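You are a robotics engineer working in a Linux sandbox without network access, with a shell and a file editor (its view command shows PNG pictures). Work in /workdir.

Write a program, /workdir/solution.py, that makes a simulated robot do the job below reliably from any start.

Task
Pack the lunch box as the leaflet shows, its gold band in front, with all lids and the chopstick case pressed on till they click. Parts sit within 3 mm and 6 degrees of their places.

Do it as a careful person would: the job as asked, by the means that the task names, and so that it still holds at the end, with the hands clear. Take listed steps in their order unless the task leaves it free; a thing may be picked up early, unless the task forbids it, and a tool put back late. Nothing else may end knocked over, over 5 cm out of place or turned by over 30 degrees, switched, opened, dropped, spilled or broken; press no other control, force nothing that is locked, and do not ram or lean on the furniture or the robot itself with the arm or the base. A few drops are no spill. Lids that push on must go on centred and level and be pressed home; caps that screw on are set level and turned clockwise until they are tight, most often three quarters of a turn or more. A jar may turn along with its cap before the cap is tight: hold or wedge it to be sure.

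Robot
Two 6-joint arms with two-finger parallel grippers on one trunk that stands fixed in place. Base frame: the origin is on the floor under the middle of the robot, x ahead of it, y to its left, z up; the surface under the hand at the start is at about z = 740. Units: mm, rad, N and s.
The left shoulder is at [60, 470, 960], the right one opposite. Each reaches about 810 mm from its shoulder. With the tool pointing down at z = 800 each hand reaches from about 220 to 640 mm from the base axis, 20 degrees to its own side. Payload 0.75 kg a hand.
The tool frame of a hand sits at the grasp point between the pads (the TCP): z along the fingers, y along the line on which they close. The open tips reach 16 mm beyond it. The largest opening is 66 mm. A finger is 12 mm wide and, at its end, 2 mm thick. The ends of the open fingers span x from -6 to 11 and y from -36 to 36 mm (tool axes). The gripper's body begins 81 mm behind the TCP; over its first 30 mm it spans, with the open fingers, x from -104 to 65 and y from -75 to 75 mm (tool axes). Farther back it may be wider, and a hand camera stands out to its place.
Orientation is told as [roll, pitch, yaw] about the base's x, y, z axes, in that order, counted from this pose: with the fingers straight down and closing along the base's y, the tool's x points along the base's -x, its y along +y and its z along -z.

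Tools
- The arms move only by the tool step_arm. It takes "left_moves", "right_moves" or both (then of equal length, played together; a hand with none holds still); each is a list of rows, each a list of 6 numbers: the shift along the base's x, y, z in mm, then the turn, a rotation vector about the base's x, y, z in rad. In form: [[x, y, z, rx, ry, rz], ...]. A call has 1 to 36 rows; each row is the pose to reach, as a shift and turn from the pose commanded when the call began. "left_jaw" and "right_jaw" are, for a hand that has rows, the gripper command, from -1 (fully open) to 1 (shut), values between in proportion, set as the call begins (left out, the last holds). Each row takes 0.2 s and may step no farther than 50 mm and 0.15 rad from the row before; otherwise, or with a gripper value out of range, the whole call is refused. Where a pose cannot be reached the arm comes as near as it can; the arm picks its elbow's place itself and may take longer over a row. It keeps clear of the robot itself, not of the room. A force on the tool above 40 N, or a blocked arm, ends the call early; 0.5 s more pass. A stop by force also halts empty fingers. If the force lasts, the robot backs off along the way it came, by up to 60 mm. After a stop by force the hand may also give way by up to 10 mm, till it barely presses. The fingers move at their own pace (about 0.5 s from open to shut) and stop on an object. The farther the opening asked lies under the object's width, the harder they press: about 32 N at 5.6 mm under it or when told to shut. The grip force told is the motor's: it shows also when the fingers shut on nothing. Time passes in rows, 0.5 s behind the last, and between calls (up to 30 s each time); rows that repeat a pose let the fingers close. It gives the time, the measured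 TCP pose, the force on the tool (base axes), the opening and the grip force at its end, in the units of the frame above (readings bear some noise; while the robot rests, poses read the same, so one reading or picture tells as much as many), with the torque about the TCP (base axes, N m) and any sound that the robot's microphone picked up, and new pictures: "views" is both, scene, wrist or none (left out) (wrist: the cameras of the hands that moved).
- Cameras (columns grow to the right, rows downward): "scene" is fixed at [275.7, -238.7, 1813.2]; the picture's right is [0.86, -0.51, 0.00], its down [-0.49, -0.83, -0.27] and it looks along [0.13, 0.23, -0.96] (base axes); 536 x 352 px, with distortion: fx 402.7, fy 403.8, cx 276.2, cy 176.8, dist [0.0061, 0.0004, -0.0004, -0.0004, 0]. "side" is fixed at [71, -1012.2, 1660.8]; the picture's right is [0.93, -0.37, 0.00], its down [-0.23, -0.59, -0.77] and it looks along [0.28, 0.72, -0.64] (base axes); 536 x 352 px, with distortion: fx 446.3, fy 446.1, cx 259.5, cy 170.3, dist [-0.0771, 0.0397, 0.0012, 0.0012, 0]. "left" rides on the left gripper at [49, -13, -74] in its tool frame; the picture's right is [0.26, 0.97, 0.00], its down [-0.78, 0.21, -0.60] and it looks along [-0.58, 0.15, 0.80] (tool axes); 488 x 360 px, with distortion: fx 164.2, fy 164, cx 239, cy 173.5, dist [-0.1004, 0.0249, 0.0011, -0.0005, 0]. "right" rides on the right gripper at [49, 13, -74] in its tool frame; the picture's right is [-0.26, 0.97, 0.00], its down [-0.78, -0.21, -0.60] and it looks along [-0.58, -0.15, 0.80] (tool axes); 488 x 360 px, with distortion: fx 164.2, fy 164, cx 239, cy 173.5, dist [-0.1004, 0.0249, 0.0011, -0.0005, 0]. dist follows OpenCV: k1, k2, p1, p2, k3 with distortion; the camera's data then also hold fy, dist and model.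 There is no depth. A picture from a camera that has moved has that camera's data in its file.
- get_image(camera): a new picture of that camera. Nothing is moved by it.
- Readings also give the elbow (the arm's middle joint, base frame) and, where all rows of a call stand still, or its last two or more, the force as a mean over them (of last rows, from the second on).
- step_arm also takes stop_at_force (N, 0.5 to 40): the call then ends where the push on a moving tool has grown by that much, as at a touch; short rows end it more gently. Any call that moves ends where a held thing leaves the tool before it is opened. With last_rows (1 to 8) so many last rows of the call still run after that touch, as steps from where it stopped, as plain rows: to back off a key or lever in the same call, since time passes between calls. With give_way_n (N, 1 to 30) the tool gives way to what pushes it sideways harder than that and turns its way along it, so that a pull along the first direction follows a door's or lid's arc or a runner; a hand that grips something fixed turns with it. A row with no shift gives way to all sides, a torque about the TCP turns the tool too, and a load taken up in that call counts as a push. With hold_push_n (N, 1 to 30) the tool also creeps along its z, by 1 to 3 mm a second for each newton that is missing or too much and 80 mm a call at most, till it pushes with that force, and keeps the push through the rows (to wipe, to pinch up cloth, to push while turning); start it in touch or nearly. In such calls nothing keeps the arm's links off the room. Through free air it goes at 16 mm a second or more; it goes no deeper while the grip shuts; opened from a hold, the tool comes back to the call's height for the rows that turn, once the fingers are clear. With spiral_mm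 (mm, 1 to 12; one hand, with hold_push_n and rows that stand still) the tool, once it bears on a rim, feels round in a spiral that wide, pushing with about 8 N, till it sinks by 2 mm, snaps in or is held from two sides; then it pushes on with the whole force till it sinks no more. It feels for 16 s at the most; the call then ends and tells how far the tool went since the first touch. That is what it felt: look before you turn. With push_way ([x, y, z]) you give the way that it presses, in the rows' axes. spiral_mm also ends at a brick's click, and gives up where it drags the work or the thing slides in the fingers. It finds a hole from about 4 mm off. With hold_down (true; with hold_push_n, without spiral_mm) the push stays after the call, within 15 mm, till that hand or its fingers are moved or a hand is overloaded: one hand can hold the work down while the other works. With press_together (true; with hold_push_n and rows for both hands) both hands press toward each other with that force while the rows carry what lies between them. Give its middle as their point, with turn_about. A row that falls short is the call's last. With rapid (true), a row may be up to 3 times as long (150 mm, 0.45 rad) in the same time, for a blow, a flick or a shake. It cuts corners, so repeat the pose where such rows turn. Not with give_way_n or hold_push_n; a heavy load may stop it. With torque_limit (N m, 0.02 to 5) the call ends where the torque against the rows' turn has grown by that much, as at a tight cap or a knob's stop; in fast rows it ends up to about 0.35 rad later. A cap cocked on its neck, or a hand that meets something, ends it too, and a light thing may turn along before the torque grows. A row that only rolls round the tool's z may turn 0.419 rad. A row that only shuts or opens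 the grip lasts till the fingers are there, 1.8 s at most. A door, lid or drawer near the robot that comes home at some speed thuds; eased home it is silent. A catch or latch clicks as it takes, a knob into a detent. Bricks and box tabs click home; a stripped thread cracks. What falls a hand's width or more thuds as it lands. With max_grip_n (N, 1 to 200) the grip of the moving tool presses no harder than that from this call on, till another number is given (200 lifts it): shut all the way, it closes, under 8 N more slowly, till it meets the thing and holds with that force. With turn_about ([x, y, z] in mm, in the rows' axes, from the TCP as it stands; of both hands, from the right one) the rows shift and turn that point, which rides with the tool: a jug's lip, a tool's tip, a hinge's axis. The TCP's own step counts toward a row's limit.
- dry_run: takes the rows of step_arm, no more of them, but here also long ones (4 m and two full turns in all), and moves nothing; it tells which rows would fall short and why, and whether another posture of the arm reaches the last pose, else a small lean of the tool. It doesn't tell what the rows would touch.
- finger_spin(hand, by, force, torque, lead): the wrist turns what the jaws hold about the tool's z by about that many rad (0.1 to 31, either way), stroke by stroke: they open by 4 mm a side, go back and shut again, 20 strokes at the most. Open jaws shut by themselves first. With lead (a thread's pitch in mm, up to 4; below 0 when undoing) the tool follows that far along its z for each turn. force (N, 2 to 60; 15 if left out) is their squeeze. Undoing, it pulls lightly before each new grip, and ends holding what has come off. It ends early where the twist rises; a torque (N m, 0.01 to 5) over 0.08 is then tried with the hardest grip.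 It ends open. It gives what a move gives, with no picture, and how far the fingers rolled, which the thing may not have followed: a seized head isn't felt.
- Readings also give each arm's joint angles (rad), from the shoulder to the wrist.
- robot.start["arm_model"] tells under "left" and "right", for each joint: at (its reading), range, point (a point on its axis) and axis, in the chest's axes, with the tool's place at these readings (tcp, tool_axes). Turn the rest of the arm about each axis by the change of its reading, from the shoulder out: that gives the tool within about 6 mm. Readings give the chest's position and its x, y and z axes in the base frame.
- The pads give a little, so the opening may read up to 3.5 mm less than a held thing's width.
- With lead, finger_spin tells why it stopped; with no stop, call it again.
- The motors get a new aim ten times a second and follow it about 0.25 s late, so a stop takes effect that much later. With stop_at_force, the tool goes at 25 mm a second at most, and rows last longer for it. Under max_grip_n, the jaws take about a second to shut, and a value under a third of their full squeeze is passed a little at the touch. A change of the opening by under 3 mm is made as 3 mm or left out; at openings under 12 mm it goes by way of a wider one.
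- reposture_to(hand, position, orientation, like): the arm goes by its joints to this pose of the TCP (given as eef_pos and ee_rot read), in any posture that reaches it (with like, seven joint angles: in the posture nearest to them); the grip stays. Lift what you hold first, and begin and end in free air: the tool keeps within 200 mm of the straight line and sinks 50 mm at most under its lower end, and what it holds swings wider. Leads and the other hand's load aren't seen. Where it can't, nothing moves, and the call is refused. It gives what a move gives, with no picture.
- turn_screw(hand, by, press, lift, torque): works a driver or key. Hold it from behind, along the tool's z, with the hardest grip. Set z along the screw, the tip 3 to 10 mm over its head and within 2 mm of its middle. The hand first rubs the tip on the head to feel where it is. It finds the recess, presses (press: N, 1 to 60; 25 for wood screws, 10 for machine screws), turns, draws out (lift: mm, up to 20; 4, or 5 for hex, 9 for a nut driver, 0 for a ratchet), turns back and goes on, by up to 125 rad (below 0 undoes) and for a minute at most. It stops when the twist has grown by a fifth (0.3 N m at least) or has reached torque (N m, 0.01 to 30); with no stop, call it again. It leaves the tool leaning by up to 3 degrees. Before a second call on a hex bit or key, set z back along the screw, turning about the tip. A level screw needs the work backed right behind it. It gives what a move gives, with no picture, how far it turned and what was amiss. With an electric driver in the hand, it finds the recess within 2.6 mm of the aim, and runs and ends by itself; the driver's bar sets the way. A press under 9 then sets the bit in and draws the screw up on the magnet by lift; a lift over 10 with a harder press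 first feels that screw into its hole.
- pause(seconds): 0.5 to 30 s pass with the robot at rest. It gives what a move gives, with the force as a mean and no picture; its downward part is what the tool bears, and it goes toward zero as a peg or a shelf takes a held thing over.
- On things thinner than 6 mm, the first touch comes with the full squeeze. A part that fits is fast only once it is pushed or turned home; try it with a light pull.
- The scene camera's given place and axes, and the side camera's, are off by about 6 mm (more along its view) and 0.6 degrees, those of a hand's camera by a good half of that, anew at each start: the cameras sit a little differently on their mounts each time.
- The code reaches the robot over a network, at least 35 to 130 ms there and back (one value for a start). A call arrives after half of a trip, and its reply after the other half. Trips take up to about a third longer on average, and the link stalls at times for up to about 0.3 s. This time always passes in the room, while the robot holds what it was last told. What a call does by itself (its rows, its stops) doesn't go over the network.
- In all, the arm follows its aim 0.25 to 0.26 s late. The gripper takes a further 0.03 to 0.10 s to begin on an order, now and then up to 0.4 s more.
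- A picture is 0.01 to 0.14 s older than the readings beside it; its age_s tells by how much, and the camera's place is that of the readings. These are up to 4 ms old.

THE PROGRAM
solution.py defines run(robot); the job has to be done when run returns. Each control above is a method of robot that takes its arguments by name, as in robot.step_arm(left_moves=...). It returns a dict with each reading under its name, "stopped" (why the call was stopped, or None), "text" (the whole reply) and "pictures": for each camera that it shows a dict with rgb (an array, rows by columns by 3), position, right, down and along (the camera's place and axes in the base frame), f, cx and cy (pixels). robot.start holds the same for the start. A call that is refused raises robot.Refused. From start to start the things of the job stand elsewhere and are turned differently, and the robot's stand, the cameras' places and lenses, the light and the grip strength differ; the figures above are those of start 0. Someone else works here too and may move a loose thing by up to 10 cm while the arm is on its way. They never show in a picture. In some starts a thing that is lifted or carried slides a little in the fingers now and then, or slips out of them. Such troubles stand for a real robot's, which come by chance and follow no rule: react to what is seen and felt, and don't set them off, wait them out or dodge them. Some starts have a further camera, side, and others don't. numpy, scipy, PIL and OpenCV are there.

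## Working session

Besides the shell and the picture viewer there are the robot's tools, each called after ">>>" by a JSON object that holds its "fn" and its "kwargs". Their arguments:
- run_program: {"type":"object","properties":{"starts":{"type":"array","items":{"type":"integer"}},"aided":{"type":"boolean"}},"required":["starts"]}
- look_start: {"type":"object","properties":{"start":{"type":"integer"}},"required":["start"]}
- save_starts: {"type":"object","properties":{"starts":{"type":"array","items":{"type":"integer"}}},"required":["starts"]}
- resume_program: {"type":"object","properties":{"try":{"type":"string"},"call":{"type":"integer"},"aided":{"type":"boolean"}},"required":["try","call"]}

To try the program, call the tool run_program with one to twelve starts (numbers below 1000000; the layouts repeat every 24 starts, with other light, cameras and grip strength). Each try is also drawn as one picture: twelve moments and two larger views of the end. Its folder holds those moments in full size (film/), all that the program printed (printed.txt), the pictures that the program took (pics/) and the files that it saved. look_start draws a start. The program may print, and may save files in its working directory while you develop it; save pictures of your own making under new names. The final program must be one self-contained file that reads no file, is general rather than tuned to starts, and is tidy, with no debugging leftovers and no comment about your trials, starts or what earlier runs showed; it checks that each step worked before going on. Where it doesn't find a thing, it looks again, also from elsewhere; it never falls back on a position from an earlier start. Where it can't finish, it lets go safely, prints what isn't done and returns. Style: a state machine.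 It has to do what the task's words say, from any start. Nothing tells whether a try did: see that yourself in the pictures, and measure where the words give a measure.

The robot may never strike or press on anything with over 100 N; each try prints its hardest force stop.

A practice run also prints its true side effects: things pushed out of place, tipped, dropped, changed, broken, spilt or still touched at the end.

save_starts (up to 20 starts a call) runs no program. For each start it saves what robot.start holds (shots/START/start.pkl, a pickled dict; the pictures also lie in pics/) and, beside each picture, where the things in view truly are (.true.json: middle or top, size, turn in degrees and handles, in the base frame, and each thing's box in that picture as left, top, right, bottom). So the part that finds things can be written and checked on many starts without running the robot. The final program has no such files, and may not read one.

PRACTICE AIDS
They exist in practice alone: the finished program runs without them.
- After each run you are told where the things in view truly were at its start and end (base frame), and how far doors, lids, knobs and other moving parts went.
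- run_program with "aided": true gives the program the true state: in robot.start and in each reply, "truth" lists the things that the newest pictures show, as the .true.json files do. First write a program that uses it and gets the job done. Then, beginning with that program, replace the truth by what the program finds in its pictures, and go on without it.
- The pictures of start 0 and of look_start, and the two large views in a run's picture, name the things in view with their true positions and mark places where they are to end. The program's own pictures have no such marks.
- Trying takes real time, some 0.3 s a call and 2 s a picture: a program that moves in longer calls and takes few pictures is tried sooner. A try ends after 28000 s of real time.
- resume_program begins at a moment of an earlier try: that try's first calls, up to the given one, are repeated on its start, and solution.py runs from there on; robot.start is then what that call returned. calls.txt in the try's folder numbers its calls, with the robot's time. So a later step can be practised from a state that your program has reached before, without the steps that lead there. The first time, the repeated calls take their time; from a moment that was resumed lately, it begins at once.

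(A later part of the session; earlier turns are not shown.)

View /workdir/tmp/a.png

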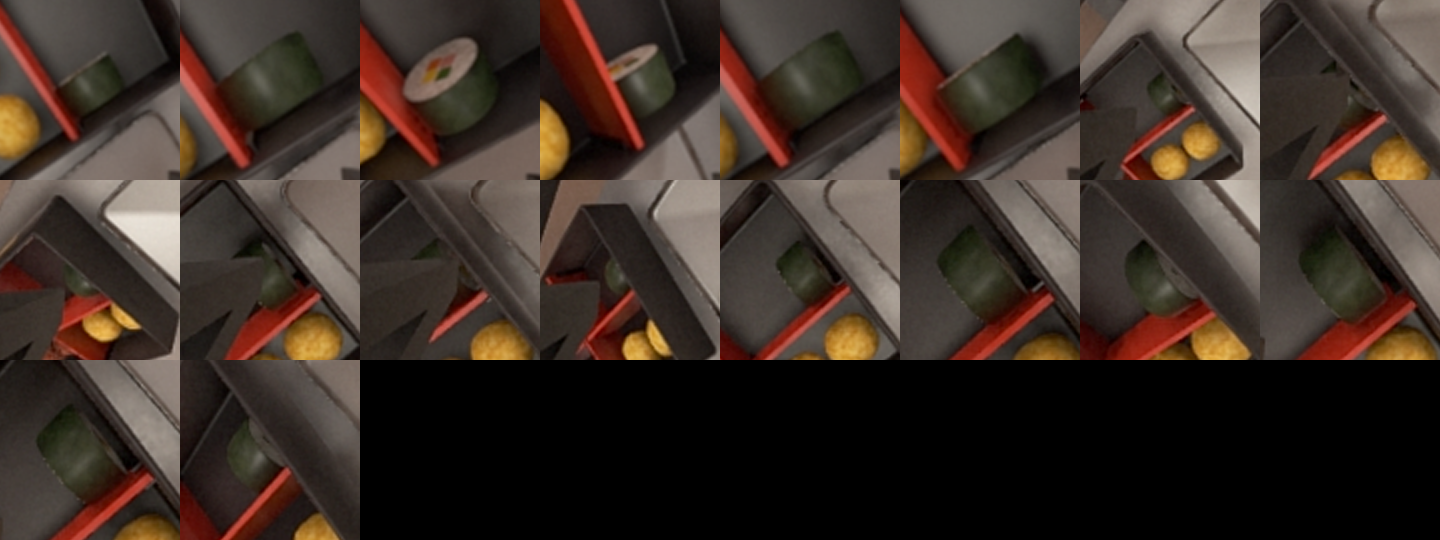

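```bash
cd /workdir; ls; ls src tmp | head -120; cat src/build.sh src/final.sh; cat tmp/dev_solution.py; wc -l src/*.py
```

```text
__pycache__
core.py
dev.py
final.py
harness.py
kin.py
pics
runs
shots
solution.py
src
start0
tmp
src:
a_base.py
b_arm.py
build.sh
c_view.py
d_box.py
e_parts.py
f_scene.py
final.sh
g_plan.py
h_fallen.py
i_job.py

tmp:
a.png
addfall.py
b.png
b1.py
b2.py
b3.py
b4.py
c.png
c1.py
c8.npy
cal
case.pkl
chick.py
core_old.py
cs.pkl
cs1.py
cs2.py
cv.pkl
cv1.py
cv2_.py
cv3.py
cv4.py
d.png
d2.py
dev_solution.py
dims.py
dn.py
dn2.py
dn3.py
e1.pkl
e1.py
e2.pkl
e2.py
e22.py
e22b.py
e23.py
e24.py
e25.py
e26.py
e27.py
e3.py
e30.py
e31.py
e32.py
e33.py
e34.py
e3b.py
e3c.py
e4.py
e40.py
e5.py
e6.py
e7.py
e_008_start33_left.png
e_008_start33_right.png
e_008_start9_left.png
e_008_start9_right.png
ed.py
f5.py
falls
final_035.py
fing.py
fitleaf.py
fl.py
fl2.py
fl3.py
fm.py
fm2.py
geo.py
hd.py
hd2.py
ho.py
ins.pkl
ins.py
ins2.py
ins3.py
j1.py
j2.py
jl.py
k1.py
leaf.py
lid1.py
lid2.py
m0.png
m1.png
m1.py
m2.png
mkcal.py
mkcase.py
mont.py
moved.py
nd.py
nd2.py
o1.txt
o2.txt
ov.py
pan2.png
pan3.png
pan4.png
pan6.png
pan7.png
pan8.png
pl.py
placed.py
poses.pkl
q.py
#!/bin/sh
cd /workdir/src; cat [a-z]_*.py > ../core.py
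#!/bin/sh
cd /workdir/src; python - <<'P'
import glob,re
parts=[''.join(l for l in open(f) if not l.rstrip().endswith('#dbg')).strip('\n') for f in sorted(glob.glob('[a-z]_*.py'))]
open('/workdir/final.py','w').write('\n\n\n'.join(parts)+'\n')
P
python -c "import sys; sys.path.insert(0,'/workdir'); import final"; grep -n "say(\|extra\[\|remember" /workdir/final.py; wc /workdir/final.py
import sys; sys.path.insert(0,'/workdir')
import core, harness
run=harness.wrap(core.run)
   113 src/a_base.py
   256 src/b_arm.py
   287 src/c_view.py
   191 src/d_box.py
   234 src/e_parts.py
   190 src/f_scene.py
   226 src/g_plan.py
   244 src/h_fallen.py
   886 src/i_job.py
  2627 total
```

```bash
cd /workdir; sh src/build.sh; cp tmp/dev_solution.py solution.py; cp -r src tmp/src_049; cat harness.py | head -80
```

```text
import pickle, traceback, numpy as np, builtins
np.set_printoptions(suppress=True,precision=1,linewidth=170)
class Proxy:
    def __init__(s,robot):
        s._r=robot; s.start=robot.start; s.Refused=robot.Refused; s.log=[('start',None,robot.start)]; s.f=open('dbg.txt','w'); s.extra={}; s.t=0; s.base=0
    def __getattr__(s,n):
        f=getattr(s._r,n)
        def g(**k):
            r=f(**k); s.log.append((n,k,r)); s.t=r.get('time_s',s.t)
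            if r.get('stopped'): s.say('STOPPED',r['stopped'])
            for key in r:
                if key not in s.start and not key.endswith('mean force') and 'allow a turn' not in key and key not in('stopped','text','pictures','taken','truth') and 'stopped in' not in key and 'stops so far' not in key: s.say('KEY',key,r[key])
            for l in r.get('text','').split('\n'):
                if 'click' in l or 'thud' in l or 'slip' in l: s.say('TEXT',l)
            return r
        return g
    def say(s,*a): print(f'[{len(s.log)-1+s.base} {s.t:.0f}s]',*a,file=s.f,flush=True)
class Pk(pickle.Pickler):
    def persistent_id(s,o):
        import core
        if isinstance(o,Proxy): return ('robot',)
        if isinstance(o,core.Kind): return ('kind',o.name)
        if isinstance(o,dict) and 'text' in o and 'pictures' in o: return ('reply',{k:v for k,v in o.items() if k not in('pictures','truth')})
def dumps(o):
    import io; f=io.BytesIO(); Pk(f).dump(o); return f.getvalue()
def loads(b,robot=None):
    import io,core
    class U(pickle.Unpickler):
        def persistent_load(s,p):
            if p[0]=='robot': return robot
            if p[0]=='reply': return p[1]
            return next(k for k in vars(core).values() if isinstance(k,core.Kind) and k.name==p[1])
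    return U(io.BytesIO(b)).load()
def job_at(run,call,robot=None):
    S=pickle.load(open(f'/workdir/runs/{run}/extra.pkl','rb'))['states']; name,b=[(n,b) for c,n,b in S if c<=call][-1]
    job=loads(b,robot); job.resume=getattr(job,name)
    if job.plan is not None and job.part is not None and not job.plan.width: job.plan.width=job.part.kind.pinch[0]
    return job
def resumed(run,call,fn=None):
    def go(robot):
        import core
        job=job_at(run,call,robot); robot.base=call
        for a in job.arms: a.read(robot.start)
        try: (fn or core.Job.run)(job)
        except core.Failed as e: print('Not done',e)
    return wrap(go)
def wrap(fn):
    def run(robot):
        p=Proxy(robot); builtins.say=p.say; builtins.extra=p.extra
        builtins.remember=lambda job,state: p.extra.setdefault('states',[]).append((len(p.log)-1+p.base,state.__name__,(job.__dict__.pop('resume',0),dumps(job))[1]))
        try: fn(p)
        except Exception: traceback.print_exc(file=p.f); print(traceback.format_exc()[-900:])
        p.extra['base']=p.base; p.extra.pop('scene',None); pickle.dump(p.log,open('log.pkl','wb')); pickle.dump(p.extra,open('extra.pkl','wb')); p.f.close()
    return run
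def truths(robot,name,reply=None):
    return [t for t in (reply or robot.start)['truth'] if t['name']==name]
TRUE={'croquette':'small croquette','rice roll':'rice roll slice','box lid':'lunch box lid'}
def dropping(p=1.0,kinds=None,skip=True,lift=10.0,tip=0.0):
    "practice only: open the hand once for each part somewhere on its way, to try the recovery"
    import core as C
    rng=np.random.default_rng(); done=set(); old=C.Job.carry
    def carry(self):
        part,plan,arm=self.part,self.plan,self.plan.arm
        key=self.scene.parts.index(part)
        if key in done or plan.base is part or not plan.final or (kinds and part.kind.name not in kinds): return old(self)
        done.add(key)
        if rng.random()>p: return old(self)
        hover=self.above(C.compose(self.goal,plan.grip),plan.grip,lift); share=rng.random()
        path=arm.line(arm.pose,hover,25); n=int(share*len(path))
        if min(arm.margin(arm.pose_at(q)) for q in path)<0: return old(self)
        if n: arm.follow(path[:n])
        back=None
        if tip:
            back=C.raised(arm.pose,30); arm.move(back)
            for _ in range(200):
                a=rng.uniform(0,2*np.pi); R=C.turn(tip*rng.uniform(.7,1)*np.array([np.cos(a),np.sin(a),0]))@arm.pose[1]
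                g=self.above((arm.pose[0],R),plan.grip,lift)
                if min(arm.margin(arm.pose_at(q),2.5) for q in arm.line(back,g,15))>5: arm.move(C.raised(g,10),g,pace=15); path=[arm.aim]; n=0; break
        at=arm.pose[0]
        try:
```

>>> {"fn": "run_program", "kwargs": {"starts": [208,209,210,211,212,213,214,215], "aided": true}}

```text
start 208: the program ran to its end; ended at 1885 s after 1202 calls; force stops 0; side effects: none; picture: runs/049_start208/film.png
truly, at the start (base frame, mm): lunch box middle [430.0, -135.0, 767.0], turned -93.0 degrees; long divider middle [530.0, 159.0, 767.0], turned -81.0 degrees; short divider middle [482.0, 151.0, 767.0], turned -81.0 degrees; small croquette middle [267.0, 224.0, 757.0], turned -86.0 degrees; small croquette middle [347.0, 230.0, 757.0], turned -86.0 degrees; chicken bite middle [272.0, 156.0, 760.0], turned -86.0 degrees; chicken bite middle [352.0, 161.0, 760.0], turned -86.0 degrees; rice roll slice middle [277.0, 89.0, 755.0], turned -86.0 degrees; rice roll slice middle [357.0, 94.0, 755.0], turned -86.0 degrees; kimchi cup middle [595.0, -75.0, 754.0], turned 36.0 degrees; kimchi cup middle [278.0, -391.0, 754.0], turned -142.0 degrees; cup lid middle [272.0, -161.0, 745.0], turned -99.0 degrees; cup lid middle [253.0, -266.0, 745.0], turned -109.0 degrees; lunch box lid middle [487.0, -415.0, 757.0], turned -100.0 degrees; chopstick case middle [341.0, -423.0, 749.0], turned -88.0 degrees; steel food tray middle [312.0, 159.0, 745.0], turned -86.0 degrees
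truly, at the end (base frame, mm): lunch box middle [296.0, -82.0, 767.0], turned -90.0 degrees; long divider middle [297.0, -82.0, 767.0], turned -90.0 degrees; short divider middle [297.0, -82.0, 767.0], turned 1.0 degrees; small croquette middle [338.0, -51.0, 757.0], turned -89.0 degrees; small croquette middle [337.0, -1.0, 757.0], turned -90.0 degrees; chicken bite middle [340.0, -162.0, 760.0], turned -90.0 degrees; chicken bite middle [340.0, -112.0, 760.0], turned -91.0 degrees; rice roll slice middle [253.0, 0.0, 755.0], turned -90.0 degrees; rice roll slice middle [254.0, -52.0, 755.0], turned -90.0 degrees; kimchi cup middle [254.0, -112.0, 758.0], turned 96.0 degrees; kimchi cup middle [255.0, -165.0, 758.0], turned -66.0 degrees; cup lid middle [255.0, -165.0, 771.0], turned -9.0 degrees; cup lid middle [254.0, -112.0, 771.0], turned -19.0 degrees; lunch box lid middle [296.0, -82.0, 804.0], turned -90.0 degrees; chopstick case middle [296.0, -82.0, 824.0], turned -90.0 degrees; pizza box lid flap middle [408.0, -579.0, 741.0], turned to 0.0 degrees (shut 90.0, open 0.0)
truly, parts that move: pizza box lid flap turns from 90 (shut) to 0 (open) degrees: 0 at the start, 0 to 0 on the way, 0 at the end

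start 209: the program ran to its end; ended at 1943 s after 1211 calls; force stops 0; side effects: none; picture: runs/049_start209/film.png
truly, at the start (base frame, mm): lunch box middle [524.0, -34.0, 767.0], turned -25.0 degrees; long divider middle [642.0, 242.0, 767.0], turned -104.0 degrees; short divider middle [595.0, 253.0, 767.0], turned -104.0 degrees; small croquette middle [336.0, 312.0, 757.0], turned -81.0 degrees; small croquette middle [415.0, 324.0, 757.0], turned -81.0 degrees; chicken bite middle [347.0, 244.0, 760.0], turned -81.0 degrees; chicken bite middle [426.0, 256.0, 760.0], turned -81.0 degrees; rice roll slice middle [357.0, 178.0, 755.0], turned -81.0 degrees; rice roll slice middle [436.0, 190.0, 755.0], turned -81.0 degrees; kimchi cup middle [342.0, -12.0, 754.0], turned -157.0 degrees; kimchi cup middle [339.0, 65.0, 754.0], turned 178.0 degrees; cup lid middle [333.0, -89.0, 745.0], turned -75.0 degrees; cup lid middle [314.0, -212.0, 745.0], turned -57.0 degrees; lunch box lid middle [541.0, -333.0, 757.0], turned -104.0 degrees; chopstick case middle [380.0, -347.0, 749.0], turned -89.0 degrees; steel food tray middle [386.0, 251.0, 745.0], turned -81.0 degrees
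truly, at the end (base frame, mm): lunch box middle [332.0, 2.0, 767.0], turned -89.0 degrees; long divider middle [333.0, 2.0, 767.0], turned -89.0 degrees; short divider middle [333.0, 2.0, 767.0], turned 1.0 degrees; small croquette middle [374.0, 32.0, 757.0], turned -90.0 degrees; small croquette middle [372.0, 84.0, 757.0], turned -89.0 degrees; chicken bite middle [376.0, -79.0, 760.0], turned -90.0 degrees; chicken bite middle [375.0, -28.0, 760.0], turned -89.0 degrees; rice roll slice middle [289.0, 84.0, 755.0], turned -89.0 degrees; rice roll slice middle [290.0, 33.0, 755.0], turned -90.0 degrees; kimchi cup middle [290.0, -29.0, 758.0], turned -128.0 degrees; kimchi cup middle [291.0, -81.0, 758.0], turned -152.0 degrees; cup lid middle [290.0, -29.0, 771.0], turned 0.0 degrees; cup lid middle [291.0, -81.0, 771.0], turned 18.0 degrees; lunch box lid middle [332.0, 2.0, 804.0], turned -89.0 degrees; chopstick case middle [332.0, 2.0, 824.0], turned -89.0 degrees; steel food tray middle [386.0, 251.0, 745.0], turned -81.0 degrees
truly, parts that move: pizza box left lid wing turns from 90 (shut) to 0 (open) degrees: 0 at the start, 0 to 0 on the way, 0 at the end; pizza box lid flap turns from 90 (shut) to 0 (open) degrees: 0 at the start, 0 to 0 on the way, 0 at the end

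start 210: the program ran to its end; ended at 2021 s after 1252 calls; force stops 0; side effects: none; picture: runs/049_start210/film.png
truly, at the start (base frame, mm): lunch box middle [531.0, -136.0, 767.0], turned -93.0 degrees; long divider middle [667.0, 128.0, 767.0], turned -89.0 degrees; short divider middle [619.0, 127.0, 767.0], turned -89.0 degrees; small croquette middle [413.0, 194.0, 757.0], turned -88.0 degrees; small croquette middle [493.0, 196.0, 757.0], turned -88.0 degrees; chicken bite middle [416.0, 125.0, 760.0], turned -88.0 degrees; chicken bite middle [496.0, 127.0, 760.0], turned -88.0 degrees; rice roll slice middle [417.0, 58.0, 755.0], turned -88.0 degrees; rice roll slice middle [497.0, 60.0, 755.0], turned -88.0 degrees; kimchi cup middle [358.0, -94.0, 754.0], turned 179.0 degrees; kimchi cup middle [348.0, -404.0, 754.0], turned 154.0 degrees; cup lid middle [382.0, -191.0, 745.0], turned 109.0 degrees; cup lid middle [349.0, -292.0, 745.0], turned -91.0 degrees; lunch box lid middle [572.0, -400.0, 757.0], turned -82.0 degrees; chopstick case middle [410.0, -411.0, 749.0], turned -95.0 degrees; steel food tray middle [455.0, 127.0, 745.0], turned -88.0 degrees
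truly, at the end (base frame, mm): lunch box middle [384.0, -116.0, 767.0], turned -102.0 degrees; long divider middle [383.0, -116.0, 767.0], turned -102.0 degrees; short divider middle [383.0, -117.0, 767.0], turned -12.0 degrees; small croquette middle [442.0, -45.0, 757.0], turned -102.0 degrees; small croquette middle [430.0, -96.0, 757.0], turned -104.0 degrees; chicken bite middle [419.0, -155.0, 760.0], turned -100.0 degrees; chicken bite middle [409.0, -205.0, 760.0], turned -102.0 degrees; rice roll slice middle [349.0, -76.0, 755.0], turned -102.0 degrees; rice roll slice middle [359.0, -27.0, 755.0], turned -104.0 degrees; kimchi cup middle [336.0, -138.0, 758.0], turned -151.0 degrees; kimchi cup middle [326.0, -188.0, 758.0], turned -132.0 degrees; cup lid middle [336.0, -138.0, 771.0], turned 135.0 degrees; cup lid middle [326.0, -188.0, 771.0], turned -31.0 degrees; lunch box lid middle [384.0, -116.0, 804.0], turned -102.0 degrees; chopstick case middle [384.0, -116.0, 824.0], turned -102.0 degrees; pizza box lid flap middle [508.0, -580.0, 741.0], turned to 0.0 degrees (shut 90.0, open 0.0)
truly, parts that move: pizza box lid flap turns from 90 (shut) to 0 (open) degrees: 0 at the start, 0 to 0 on the way, 0 at the end

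start 211: the program ran to its end; ended at 1839 s after 1107 calls; force stops 0; side effects: none; picture: runs/049_start211/film.png
truly, at the start (base frame, mm): lunch box middle [561.0, -90.0, 767.0], turned -97.0 degrees; long divider middle [650.0, 206.0, 767.0], turned -91.0 degrees; short divider middle [602.0, 207.0, 767.0], turned -91.0 degrees; small croquette middle [419.0, 282.0, 757.0], turned -95.0 degrees; small croquette middle [498.0, 275.0, 757.0], turned -95.0 degrees; chicken bite middle [413.0, 214.0, 760.0], turned -95.0 degrees; chicken bite middle [493.0, 206.0, 760.0], turned -95.0 degrees; rice roll slice middle [407.0, 147.0, 755.0], turned -95.0 degrees; rice roll slice middle [487.0, 140.0, 755.0], turned -95.0 degrees; kimchi cup middle [399.0, -25.0, 754.0], turned 51.0 degrees; kimchi cup middle [327.0, 19.0, 754.0], turned 75.0 degrees; cup lid middle [371.0, -119.0, 745.0], turned -133.0 degrees; cup lid middle [417.0, -226.0, 745.0], turned -96.0 degrees; lunch box lid middle [556.0, -368.0, 757.0], turned -89.0 degrees; chopstick case middle [418.0, -373.0, 749.0], turned -101.0 degrees; steel food tray middle [453.0, 211.0, 745.0], turned -95.0 degrees
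truly, at the end (base frame, mm): lunch box middle [373.0, -25.0, 767.0], turned -90.0 degrees; long divider middle [373.0, -25.0, 767.0], turned -90.0 degrees; short divider middle [373.0, -25.0, 767.0], turned 0.0 degrees; small croquette middle [414.0, 57.0, 757.0], turned -90.0 degrees; small croquette middle [413.0, 5.0, 757.0], turned -89.0 degrees; chicken bite middle [416.0, -54.0, 760.0], turned -90.0 degrees; chicken bite middle [417.0, -105.0, 760.0], turned -89.0 degrees; rice roll slice middle [332.0, 6.0, 755.0], turned -90.0 degrees; rice roll slice middle [331.0, 57.0, 755.0], turned -90.0 degrees; kimchi cup middle [330.0, -55.0, 758.0], turned 80.0 degrees; kimchi cup middle [332.0, -107.0, 758.0], turned 105.0 degrees; cup lid middle [332.0, -107.0, 771.0], turned -73.0 degrees; cup lid middle [330.0, -55.0, 771.0], turned -50.0 degrees; lunch box lid middle [373.0, -25.0, 804.0], turned -90.0 degrees; chopstick case middle [373.0, -25.0, 824.0], turned -90.0 degrees; steel food tray middle [453.0, 211.0, 745.0], turned -95.0 degrees
truly, parts that move: pizza box left lid wing turns from 90 (shut) to 0 (open) degrees: 0 at the start, 0 to 0 on the way, 0 at the end; pizza box lid flap turns from 90 (shut) to 0 (open) degrees: 0 at the start, 0 to 0 on the way, 0 at the end

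start 212: the program ran to its end; ended at 1805 s after 1080 calls; force stops 0; side effects: none; picture: runs/049_start212/film.png
truly, at the start (base frame, mm): lunch box middle [453.0, -66.0, 767.0], turned -92.0 degrees; long divider middle [523.0, 199.0, 767.0], turned -88.0 degrees; short divider middle [476.0, 197.0, 767.0], turned -88.0 degrees; small croquette middle [299.0, 271.0, 757.0], turned -92.0 degrees; small croquette middle [379.0, 268.0, 757.0], turned -92.0 degrees; chicken bite middle [297.0, 202.0, 760.0], turned -92.0 degrees; chicken bite middle [377.0, 199.0, 760.0], turned -92.0 degrees; rice roll slice middle [295.0, 135.0, 755.0], turned -92.0 degrees; rice roll slice middle [375.0, 132.0, 755.0], turned -92.0 degrees; kimchi cup middle [280.0, 9.0, 754.0], turned 1.0 degrees; kimchi cup middle [311.0, -68.0, 754.0], turned -64.0 degrees; cup lid middle [285.0, -157.0, 745.0], turned -97.0 degrees; cup lid middle [316.0, -226.0, 745.0], turned 4.0 degrees; lunch box lid middle [478.0, -358.0, 757.0], turned -79.0 degrees; chopstick case middle [298.0, -377.0, 749.0], turned -113.0 degrees; steel food tray middle [337.0, 202.0, 745.0], turned -92.0 degrees
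truly, at the end (base frame, mm): lunch box middle [303.0, -37.0, 767.0], turned -89.0 degrees; long divider middle [303.0, -37.0, 767.0], turned -89.0 degrees; short divider middle [303.0, -38.0, 767.0], turned 1.0 degrees; small croquette middle [344.0, -7.0, 757.0], turned -90.0 degrees; small croquette middle [343.0, 45.0, 757.0], turned -89.0 degrees; chicken bite middle [347.0, -117.0, 760.0], turned -89.0 degrees; chicken bite middle [346.0, -67.0, 760.0], turned -89.0 degrees; rice roll slice middle [259.0, 43.0, 755.0], turned -89.0 degrees; rice roll slice middle [260.0, -7.0, 755.0], turned -89.0 degrees; kimchi cup middle [261.0, -120.0, 758.0], turned 78.0 degrees; kimchi cup middle [260.0, -68.0, 758.0], turned -5.0 degrees; cup lid middle [260.0, -68.0, 772.0], turned -9.0 degrees; cup lid middle [261.0, -120.0, 771.0], turned 82.0 degrees; lunch box lid middle [303.0, -37.0, 804.0], turned -89.0 degrees; chopstick case middle [303.0, -37.0, 824.0], turned -89.0 degrees; pizza box lid flap middle [408.0, -529.0, 741.0], turned to 0.0 degrees (shut 90.0, open 0.0)
truly, parts that move: pizza box lid flap turns from 90 (shut) to 0 (open) degrees: 0 at the start, 0 to 0 on the way, 0 at the end

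start 213: the program ran to its end; ended at 2031 s after 1256 calls; force stops 0; side effects: none; picture: runs/049_start213/film.png
truly, at the start (base frame, mm): lunch box middle [449.0, -144.0, 767.0], turned -89.0 degrees; long divider middle [516.0, 163.0, 767.0], turned -89.0 degrees; short divider middle [468.0, 162.0, 767.0], turned -89.0 degrees; small croquette middle [304.0, 217.0, 757.0], turned -97.0 degrees; small croquette middle [383.0, 208.0, 757.0], turned -97.0 degrees; chicken bite middle [296.0, 149.0, 760.0], turned -97.0 degrees; chicken bite middle [375.0, 139.0, 760.0], turned -97.0 degrees; rice roll slice middle [288.0, 82.0, 755.0], turned -97.0 degrees; rice roll slice middle [367.0, 72.0, 755.0], turned -97.0 degrees; kimchi cup middle [303.0, -68.0, 754.0], turned -126.0 degrees; kimchi cup middle [226.0, -110.0, 754.0], turned 29.0 degrees; cup lid middle [306.0, -162.0, 745.0], turned -55.0 degrees; cup lid middle [305.0, -273.0, 745.0], turned -173.0 degrees; lunch box lid middle [473.0, -398.0, 757.0], turned -90.0 degrees; chopstick case middle [313.0, -413.0, 749.0], turned -104.0 degrees; steel food tray middle [336.0, 145.0, 745.0], turned -97.0 degrees
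truly, at the end (base frame, mm): lunch box middle [298.0, -88.0, 767.0], turned -97.0 degrees; long divider middle [298.0, -88.0, 767.0], turned -97.0 degrees; short divider middle [298.0, -89.0, 767.0], turned -7.0 degrees; small croquette middle [344.0, -61.0, 757.0], turned -98.0 degrees; small croquette middle [350.0, -12.0, 757.0], turned -97.0 degrees; chicken bite middle [332.0, -174.0, 760.0], turned -98.0 degrees; chicken bite middle [337.0, -123.0, 760.0], turned -97.0 degrees; rice roll slice middle [266.0, -2.0, 755.0], turned -97.0 degrees; rice roll slice middle [261.0, -53.0, 755.0], turned -97.0 degrees; kimchi cup middle [248.0, -164.0, 758.0], turned -112.0 degrees; kimchi cup middle [253.0, -113.0, 758.0], turned 117.0 degrees; cup lid middle [253.0, -113.0, 771.0], turned 20.0 degrees; cup lid middle [248.0, -164.0, 771.0], turned -84.0 degrees; lunch box lid middle [298.0, -88.0, 804.0], turned -97.0 degrees; chopstick case middle [298.0, -88.0, 824.0], turned -97.0 degrees; pizza box lid flap middle [408.0, -580.0, 741.0], turned to 0.0 degrees (shut 90.0, open 0.0)
truly, parts that move: pizza box lid flap turns from 90 (shut) to 0 (open) degrees: 0 at the start, 0 to 0 on the way, 0 at the end

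start 214: the program ran to its end; ended at 1875 s after 1077 calls; force stops 0; side effects: none; picture: runs/049_start214/film.png
truly, at the start (base frame, mm): lunch box middle [562.0, -126.0, 767.0], turned -94.0 degrees; long divider middle [630.0, 140.0, 767.0], turned -80.0 degrees; short divider middle [583.0, 132.0, 767.0], turned -80.0 degrees; small croquette middle [376.0, 221.0, 757.0], turned -83.0 degrees; small croquette middle [456.0, 231.0, 757.0], turned -83.0 degrees; chicken bite middle [385.0, 153.0, 760.0], turned -83.0 degrees; chicken bite middle [465.0, 162.0, 760.0], turned -83.0 degrees; rice roll slice middle [393.0, 86.0, 755.0], turned -83.0 degrees; rice roll slice middle [473.0, 96.0, 755.0], turned -83.0 degrees; kimchi cup middle [352.0, -110.0, 754.0], turned 65.0 degrees; kimchi cup middle [418.0, -31.0, 754.0], turned 118.0 degrees; cup lid middle [423.0, -109.0, 745.0], turned -96.0 degrees; cup lid middle [362.0, -230.0, 745.0], turned -100.0 degrees; lunch box lid middle [571.0, -396.0, 757.0], turned -82.0 degrees; chopstick case middle [379.0, -426.0, 749.0], turned -71.0 degrees; steel food tray middle [425.0, 159.0, 745.0], turned -83.0 degrees
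truly, at the end (base frame, mm): lunch box middle [394.0, -82.0, 773.0], turned -104.0 degrees; long divider middle [394.0, -81.0, 773.0], turned -104.0 degrees; short divider middle [445.0, -21.0, 788.0], turned -84.0 degrees; small croquette middle [363.0, 11.0, 766.0], turned -104.0 degrees; small croquette middle [456.0, 232.0, 757.0], turned -83.0 degrees; chicken bite middle [386.0, 154.0, 760.0], turned -83.0 degrees; chicken bite middle [465.0, 163.0, 760.0], turned -83.0 degrees; rice roll slice middle [393.0, 87.0, 755.0], turned -83.0 degrees; rice roll slice middle [473.0, 97.0, 755.0], turned -83.0 degrees; kimchi cup middle [514.0, -374.0, 765.0], turned 35.0 degrees; kimchi cup middle [521.0, -433.0, 765.0], turned 74.0 degrees; cup lid middle [504.0, -317.0, 756.0], turned -81.0 degrees; cup lid middle [526.0, -487.0, 756.0], turned -175.0 degrees; lunch box lid middle [571.0, -396.0, 757.0], turned -82.0 degrees; chopstick case middle [379.0, -426.0, 749.0], turned -71.0 degrees; steel food tray middle [425.0, 160.0, 745.0], turned -83.0 degrees
truly, parts that move: pizza box lid flap turns from 90 (shut) to 0 (open) degrees: 0 at the start, 0 to 0 on the way, 0 at the end
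Giving up: no hand can take the croquette as it lies.
Not done: the croquette is not packed.
Not done: the croquette is not packed.
Not done: the chicken bite is not packed.
Not done: the chicken bite is not packed.
Not done: the rice roll is not packed.
Not done: the rice roll is not packed.
Not done: the kimchi cup is not packed.
Not done: the kimchi cup is not packed.
Not done: the cup lid is not packed.
Not done: the cup lid is not packed.
Not done: the box lid is not packed.
Not done: the chopstick case is not packed.

start 215: the program ran to its end; ended at 2030 s after 1212 calls; force stops 0; side effects: none; picture: runs/049_start215/film.png
truly, at the start (base frame, mm): lunch box middle [595.0, -36.0, 767.0], turned -5.0 degrees; long divider middle [642.0, 230.0, 767.0], turned -76.0 degrees; short divider middle [596.0, 219.0, 767.0], turned -76.0 degrees; small croquette middle [402.0, 294.0, 757.0], turned -96.0 degrees; small croquette middle [481.0, 286.0, 757.0], turned -96.0 degrees; chicken bite middle [395.0, 226.0, 760.0], turned -96.0 degrees; chicken bite middle [474.0, 217.0, 760.0], turned -96.0 degrees; rice roll slice middle [387.0, 159.0, 755.0], turned -96.0 degrees; rice roll slice middle [466.0, 150.0, 755.0], turned -96.0 degrees; kimchi cup middle [410.0, 57.0, 754.0], turned 1.0 degrees; kimchi cup middle [409.0, -15.0, 754.0], turned -69.0 degrees; cup lid middle [400.0, -83.0, 745.0], turned -87.0 degrees; cup lid middle [399.0, -163.0, 745.0], turned -109.0 degrees; lunch box lid middle [597.0, -309.0, 757.0], turned 180.0 degrees; chopstick case middle [415.0, -363.0, 749.0], turned -89.0 degrees; steel food tray middle [434.0, 222.0, 745.0], turned -96.0 degrees
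truly, at the end (base frame, mm): lunch box middle [382.0, -20.0, 767.0], turned -92.0 degrees; long divider middle [382.0, -20.0, 767.0], turned -92.0 degrees; short divider middle [382.0, -20.0, 767.0], turned -2.0 degrees; small croquette middle [426.0, 60.0, 757.0], turned -92.0 degrees; small croquette middle [424.0, 9.0, 757.0], turned -92.0 degrees; chicken bite middle [422.0, -103.0, 760.0], turned -91.0 degrees; chicken bite middle [424.0, -53.0, 760.0], turned -90.0 degrees; rice roll slice middle [341.0, 12.0, 755.0], turned -92.0 degrees; rice roll slice middle [342.0, 62.0, 755.0], turned -91.0 degrees; kimchi cup middle [338.0, -50.0, 758.0], turned 29.0 degrees; kimchi cup middle [336.0, -101.0, 758.0], turned -39.0 degrees; cup lid middle [338.0, -50.0, 771.0], turned -42.0 degrees; cup lid middle [336.0, -101.0, 771.0], turned -63.0 degrees; lunch box lid middle [382.0, -20.0, 804.0], turned -92.0 degrees; chopstick case middle [382.0, -20.0, 824.0], turned -92.0 degrees; pizza box left lid wing middle [412.0, -577.0, 741.0], turned to 0.0 degrees (shut 90.0, open 0.0)
truly, parts that move: pizza box left lid wing turns from 90 (shut) to 0 (open) degrees: 0 at the start, 0 to 0 on the way, 0 at the end; pizza box lid flap turns from 90 (shut) to 0 (open) degrees: 0 at the start, 0 to 0 on the way, 0 at the end
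```

```bash
cd /workdir; sh tmp/show.sh 049_start214 0 2>/dev/null | head -5; cat tmp/show.sh; grep -v "KEY" runs/049_start214/dbg.txt | cut -c1-220 | head -150
```

```text
#!/bin/sh
grep -E "DROP|FALLEN|STATE (hand|try|put|finish)|STOP|FAILED|Trace|Error|gripped|PLACED|KEY$3" /workdir/runs/$1*/dbg.txt | grep -v "heard snap\|stops so far" | cut -c1-${2:-170} | sed 's/array//g; s/np.float64//g'
[0 0s] STATE survey 
[89 168s] cand long divider 0.79 [625. 134. 744.] [(0.98, 188), (0.99, 184), (0.95, 142), (0.99, 169), (1.0, 178), (0.96, 139), (0.67, 114)]
[89 168s] cand short divider 0.82 [580. 125. 744.] [(0.97, 140), (1.0, 140), (0.99, 144), (0.99, 136), (0.98, 128), (0.94, 68), (0.83, 98)]
[89 168s] cand croquette 0.94 [373. 215. 744.] [(1.0, 56), (1.0, 56), (1.0, 55), (0.87, 46)]
[89 168s] cand croquette 0.94 [454. 224. 744.] [(1.0, 56), (1.0, 56), (1.0, 55), (1.0, 56), (0.89, 47), (1.0, 53), (1.0, 53)]
[89 168s] cand chicken bite 0.93 [460. 158. 744.] [(1.0, 55), (1.0, 55), (1.0, 55), (1.0, 55), (1.0, 55), (0.85, 46), (0.94, 51)]
[89 168s] cand chicken bite 0.92 [382. 149. 744.] [(1.0, 55), (1.0, 55), (0.83, 34), (0.85, 46), (0.85, 47)]
[89 168s] cand rice roll 0.62 [391.  80. 744.] [(1.0, 50), (1.0, 51), (0.95, 40), (1.0, 46), (1.0, 45), (1.0, 46), (0.98, 44)]
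[89 168s] cand rice roll 0.58 [472.  89. 744.] [(0.98, 44), (1.0, 51), (1.0, 50), (1.0, 30), (0.9, 43), (1.0, 45), (0.47, 19)]
[89 168s] cand kimchi cup 0.91 [ 349. -115.  740.] [(0.9, 44), (1.0, 49), (0.82, 40), (0.69, 33), (1.0, 48), (0.89, 40), (0.8, 37)]
[89 168s] cand kimchi cup 0.89 [415. -34. 740.] [(0.92, 46), (0.98, 48), (1.0, 48), (0.46, 12), (0.79, 38), (0.72, 33), (0.74, 35)]
[89 168s] cand cup lid 0.95 [ 418. -115.  740.] [(1.0, 32), (1.0, 31), (1.0, 34), (0.89, 17), (1.0, 33), (1.0, 31), (1.0, 29)]
[89 168s] cand cup lid 0.95 [ 358. -232.  740.] [(1.0, 32), (0.94, 17), (1.0, 28), (0.93, 14), (1.0, 28), (1.0, 30), (1.0, 22)]
[89 168s] cand box lid 0.86 [ 565. -400.  740.] [(0.99, 72), (0.97, 66), (1.0, 72), (0.97, 75), (1.0, 73), (1.0, 67), (1.0, 79)]
[89 168s] cand chopstick case 0.87 [ 373. -430.  740.] [(1.0, 160), (1.0, 154), (0.99, 135), (0.98, 111), (0.95, 105), (0.95, 107)]
[89 168s] STATE level_tray 
[97 193s]   sink 2.0 [-0.6  1.9 -2.6] [-1.2, 0.5, 3.9] 0.0
[98 194s]   sink 4.0 [-0.8  1.8 -4.8] [-1.4, 1.3, 2.7] 0.0
[99 195s]   sink 6.0 [-0.5  1.9 -5.4] [-3.4, 3.0, 7.7] 0.0
[100 196s]   sink 8.0 [-0.4  1.9 -5.5] [-5.1, 4.1, 12.1] 0.0
[100 196s] level left -0.48 [417.2 186.3 744. ]
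[102 199s] station [374.5 -96.  740. ] 0.0 [ 7.6 14.8  inf  5.7  inf 26.6  4.1  2. ]
[102 199s] station [377.1 -99.  740. ] -6.000000000000001 [ 7.8 10.   inf  9.4  inf 26.6  4.3  2.1]
[102 199s] station [ 379.7 -105.   740. ] -12.000000000000002 [ 8.1  8.7  inf  inf  inf 26.7  5.2  2.4]
[102 199s] station [ 382.4 -114.   740. ] -18.0 [ 9.7  8.5  inf  inf  inf 26.9  8.   3.8]
[102 199s] station [ 385. -120.  740.] -24.000000000000004 [14.4  8.1  inf  inf  inf 34.  10.4  4.6]
[102 199s] station [374.5 -60.  740. ] 0.0 [7.4 5.3 8.  3.2 inf inf 2.  1.5]
[102 199s] station [377.1 -66.  740. ] -6.000000000000001 [ 7.5  5.  11.5  5.2  inf  inf  2.3  1.6]
[102 199s] station [379.7 -72.  740. ] -12.000000000000002 [ 7.7  4.9 18.6  6.8  inf  inf  2.9  1.7]
[102 199s] station [382.4 -81.  740. ] -18.0 [8.  4.9 inf inf inf inf 3.8 1.8]
[102 199s] station [385. -87. 740.] -24.000000000000004 [8.9 4.9 inf inf inf inf 4.4 2.1]
[102 199s] STATE choose_station 
[102 199s] station [374.5 -96.  740. ] 0.0 [ 7.6 14.8  inf  5.7  inf 26.6  4.1  2. ]
[102 199s] station [377.1 -99.  740. ] -6.000000000000001 [ 7.8 10.   inf  9.4  inf 26.6  4.3  2.1]
[102 199s] station [ 379.7 -105.   740. ] -12.000000000000002 [ 8.1  8.7  inf  inf  inf 26.7  5.2  2.4]
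[102 199s] station [ 382.4 -114.   740. ] -18.0 [ 9.7  8.5  inf  inf  inf 26.9  8.   3.8]
[102 199s] station [ 385. -120.  740.] -24.000000000000004 [14.4  8.1  inf  inf  inf 34.  10.4  4.6]
[102 199s] STATE clear_way 
[102 199s] STATE approach kimchi cup
[102 199s]   short False 308.6338638885367 0.5235987755982991
[102 199s] plan right 0.4 [ 0.  0. 21.] 0.0 False
[106 237s] part kimchi cup right [ 0.5  2.3 -0.   0. ] 0.98 49
[106 237s] part kimchi cup right [ 0.5  2.6 -0.  -0. ] 0.98 45
[106 237s] part cup lid right [-0.6  1.7 -0.1  0. ] 1.0 33
[106 237s] part cup lid right [-0.5  1.9 -0.1  0. ] 1.0 32
[109 241s] part kimchi cup right [-0.1 -0.   0.1  0. ] 1.0 49
[109 241s] STATE take kimchi cup
[112 244s] part kimchi cup right [-0.4  0.   0.2  0. ] 1.0 48
[115 250s]   nudge [1.2 1.  0.3] 0.2 3.2
[116 251s]   nudge [1.  0.3 0.3] 0.1 2.8
[117 252s]   nudge [ 0.7 -0.3 -0.4] -0.3 3.5
[118 256s] gripped 39.7 6.0 [-0.7  0.9 -1.1  0.3  0.1  0.3]
[120 259s] STATE carry kimchi cup
[124 267s]   fits [(0.28, 9), (0.16, 6)]
[124 267s] held [0. 0. 0. 0. 0. 0.] (0.28, 9) 39.7
[124 267s] part box lid right [-1.   0.1 -0.4 -0.1] 0.99 68
[128 274s]   fits [(0.44, 14), (0.11, 4)]
[128 274s] held [0. 0. 0. 0. 0. 0.] (0.44, 14) 39.7
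[128 274s] part box lid right [0. 0. 0. 0.] 0.0 0
[132 282s] over [ 0.2 -0.3  1.2  0.4  0.1 -0.1]
[132 282s] STATE set_down kimchi cup
[133 285s] STATE ease_in kimchi cup
[133 285s] down [-0.9  1.1  0.8 -0.1  0.4  0.4] 3.0
[137 292s] STATE inspect kimchi cup
[139 293s] part kimchi cup right [1.3 0.6 0.2 0. ] 0.96 46
[139 293s] STATE next_step kimchi cup
[139 293s] STATE clear_way kimchi cup
[139 293s] STATE approach kimchi cup
[139 293s]   short False 416.1349137860899 0.7853981633974483
[139 293s] plan right 0.8 [ 0.  0. 21.] 5.0 False
[142 298s] part kimchi cup right [ 0.5 -0.6 -0.2 -0. ] 1.0 49
[142 298s] part rice roll right [-0.2  1.8  0.2  0. ] 1.0 46
[142 298s] part cup lid right [ 0.7  0.3 -0.1 -0. ] 1.0 36
[145 302s] part kimchi cup right [ 0.  -0.2 -0.   0. ] 0.96 46
[145 302s] STATE take kimchi cup
[148 305s] part kimchi cup right [-0.5 -0.   0.2  0. ] 1.0 47
[151 310s]   nudge [ 1.9 -0.5 -0.1] -1.3 3.4
[152 311s]   nudge [ 2.4 -0.3 -0.1] -2.1 2.3
[153 313s]   nudge [0.5 0.9 0.4] -2.3 2.4
[154 316s] gripped 39.4 5.3 [ 0.1 -1.2 -2.3 -1.  -1.1 -0.4]
[156 320s] STATE carry kimchi cup
[160 329s]   fits [(0.13, 4), (0.13, 5)]
[160 329s] held [0. 0. 0. 0. 0. 0.] (0.13, 4) 39.4
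[160 329s] part box lid right [ 0.2 -0.3 -0.4  0.2] 1.0 72
[164 336s]   fits [(0.23, 7), (0.2, 6)]
[164 336s] held [0. 0. 0. 0. 0. 0.] (0.23, 7) 39.4
[164 336s] part box lid right [-1.1 -0.1 -0.1  0.2] 1.0 15
[168 345s] over [ 0.6  0.  -0.1 -0.1 -0.1 -0.3]
[168 345s] STATE set_down kimchi cup
[169 348s] STATE ease_in kimchi cup
[169 348s] down [0.4 1.1 2.6 0.1 0.2 0.5] 2.5
[173 354s] STATE inspect kimchi cup
[175 355s] part kimchi cup right [0.8 0.4 0.  0. ] 0.98 47
[175 355s] STATE next_step kimchi cup
[175 355s] STATE clear_way kimchi cup
[175 355s] STATE approach cup lid
[175 355s]   short False 225.62877150919348 0.26179938779914913
[175 355s] plan right 2.3 [0. 0. 7.] 0.0 False
[178 362s] part cup lid right [-0.3 -1.1 -0.3 -0. ] 1.0 47
[181 365s] part cup lid right [-0.3  0.5 -0.2 -0. ] 1.0 37
[181 365s] STATE take cup lid
[184 368s] part cup lid right [ 0.1 -0.1 -0.4 -0. ] 1.0 37
[188 376s]   nudge [1.9 0.5 0.4] 0.3 3.6
[189 377s]   nudge [2.2 0.7 0.2] -0.6 3.1
[190 378s]   nudge [ 0.7 -0.5  0.2] -0.7 2.2
[191 381s] gripped 47.0 4.9 [-0.1  0.1 -0.8 -0.  -0.4  0.1]
[193 384s] STATE carry cup lid
[197 391s]   fits [(0.92, 22), (0.92, 22)]
[197 391s] held [-0.1 -0.6 -0.6 -0.   0.   0. ] (0.92, 22) 47.0
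[197 391s] part box lid right [ 0.4  1.4 -0.3 -0.4] 0.96 55
[201 397s]   fits [(0.92, 22), (0.92, 22)]
[201 397s] held [-0.5  0.1 -0.5  0.   0.   0. ] (0.92, 22) 47.0
[201 397s] part box lid right [-0.1  0.2 -0.7  0.1] 0.95 71
[203 401s] over [ 0.1 -0.  -0.8 -0.  -0.1 -0.5]
[203 401s] STATE set_down cup lid
[204 404s] STATE ease_in cup lid
[204 404s] down [ 0.6  0.9  2.1  0.3 -0.   0.2] 1.9
[208 411s] STATE inspect cup lid
[210 412s] part cup lid right [ 0.  -0.3 -0.3  0. ] 1.0 37
[210 412s] STATE next_step cup lid
[210 412s] STATE clear_way cup lid
[210 412s] STATE approach cup lid
[210 412s]   short False 306.8866349689214 1.3089969389957474
[210 412s] plan right 2.2 [0. 0. 7.] 0.0 False
[213 417s] part cup lid right [-0.6 -1.1 -0.2 -0. ] 1.0 47
[216 421s] part cup lid right [-0.1  0.3 -0.2  0. ] 1.0 38
[216 421s] STATE take cup lid
[219 424s] part cup lid right [ 0.  -0.  -0.4 -0. ] 1.0 37
[224 434s]   nudge [ 0.3 -0.9 -0.2] 1.7 3.4
[225 437s] gripped 46.4 4.5 [-1.7 -0.2  0.2 -0.2  0.5  0.1]
[227 440s] STATE carry cup lid
[231 449s]   fits [(1.0, 24), (1.0, 24)]
[231 449s] held [ 0.  -0.2 -1.4  0.   0.   0. ] (1.0, 24) 46.4
[231 449s] part box lid right [ 1.2 -2.  -0.4 -0.1] 0.99 67
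[235 456s]   fits [(1.0, 24), (1.0, 24)]
[235 456s] held [-0.2  0.2 -0.3 -0.   0.   0. ] (1.0, 24) 46.4
[235 456s] part box lid right [-2.4  0.9 -0.4 -0.2] 0.98 58
[238 463s] over [-0.7 -0.2 -0.3 -0.1  0.4  0.4]
[238 463s] STATE set_down cup lid
[239 466s] STATE ease_in cup lid
[239 466s] down [-0.2  1.4  1.8  0.8  0.1  0.3] 2.7
[243 472s] STATE inspect cup lid
[245 474s] part cup lid right [-0.6  2.4 -0.3  0. ] 1.0 37
[245 474s] STATE next_step cup lid
[245 474s] STATE clear_way cup lid
[245 474s] STATE fetch_box 
[249 482s] box right [0.2 1.9 0.  1.3] 0.85 23 7.8
[253 491s] wall 3.8
[262 508s] box right [-1.7 -0.1 -0.3 -0.3] 0.99 93 36.4
[262 508s] station error [-1.7 -0.1 -0.2]
```

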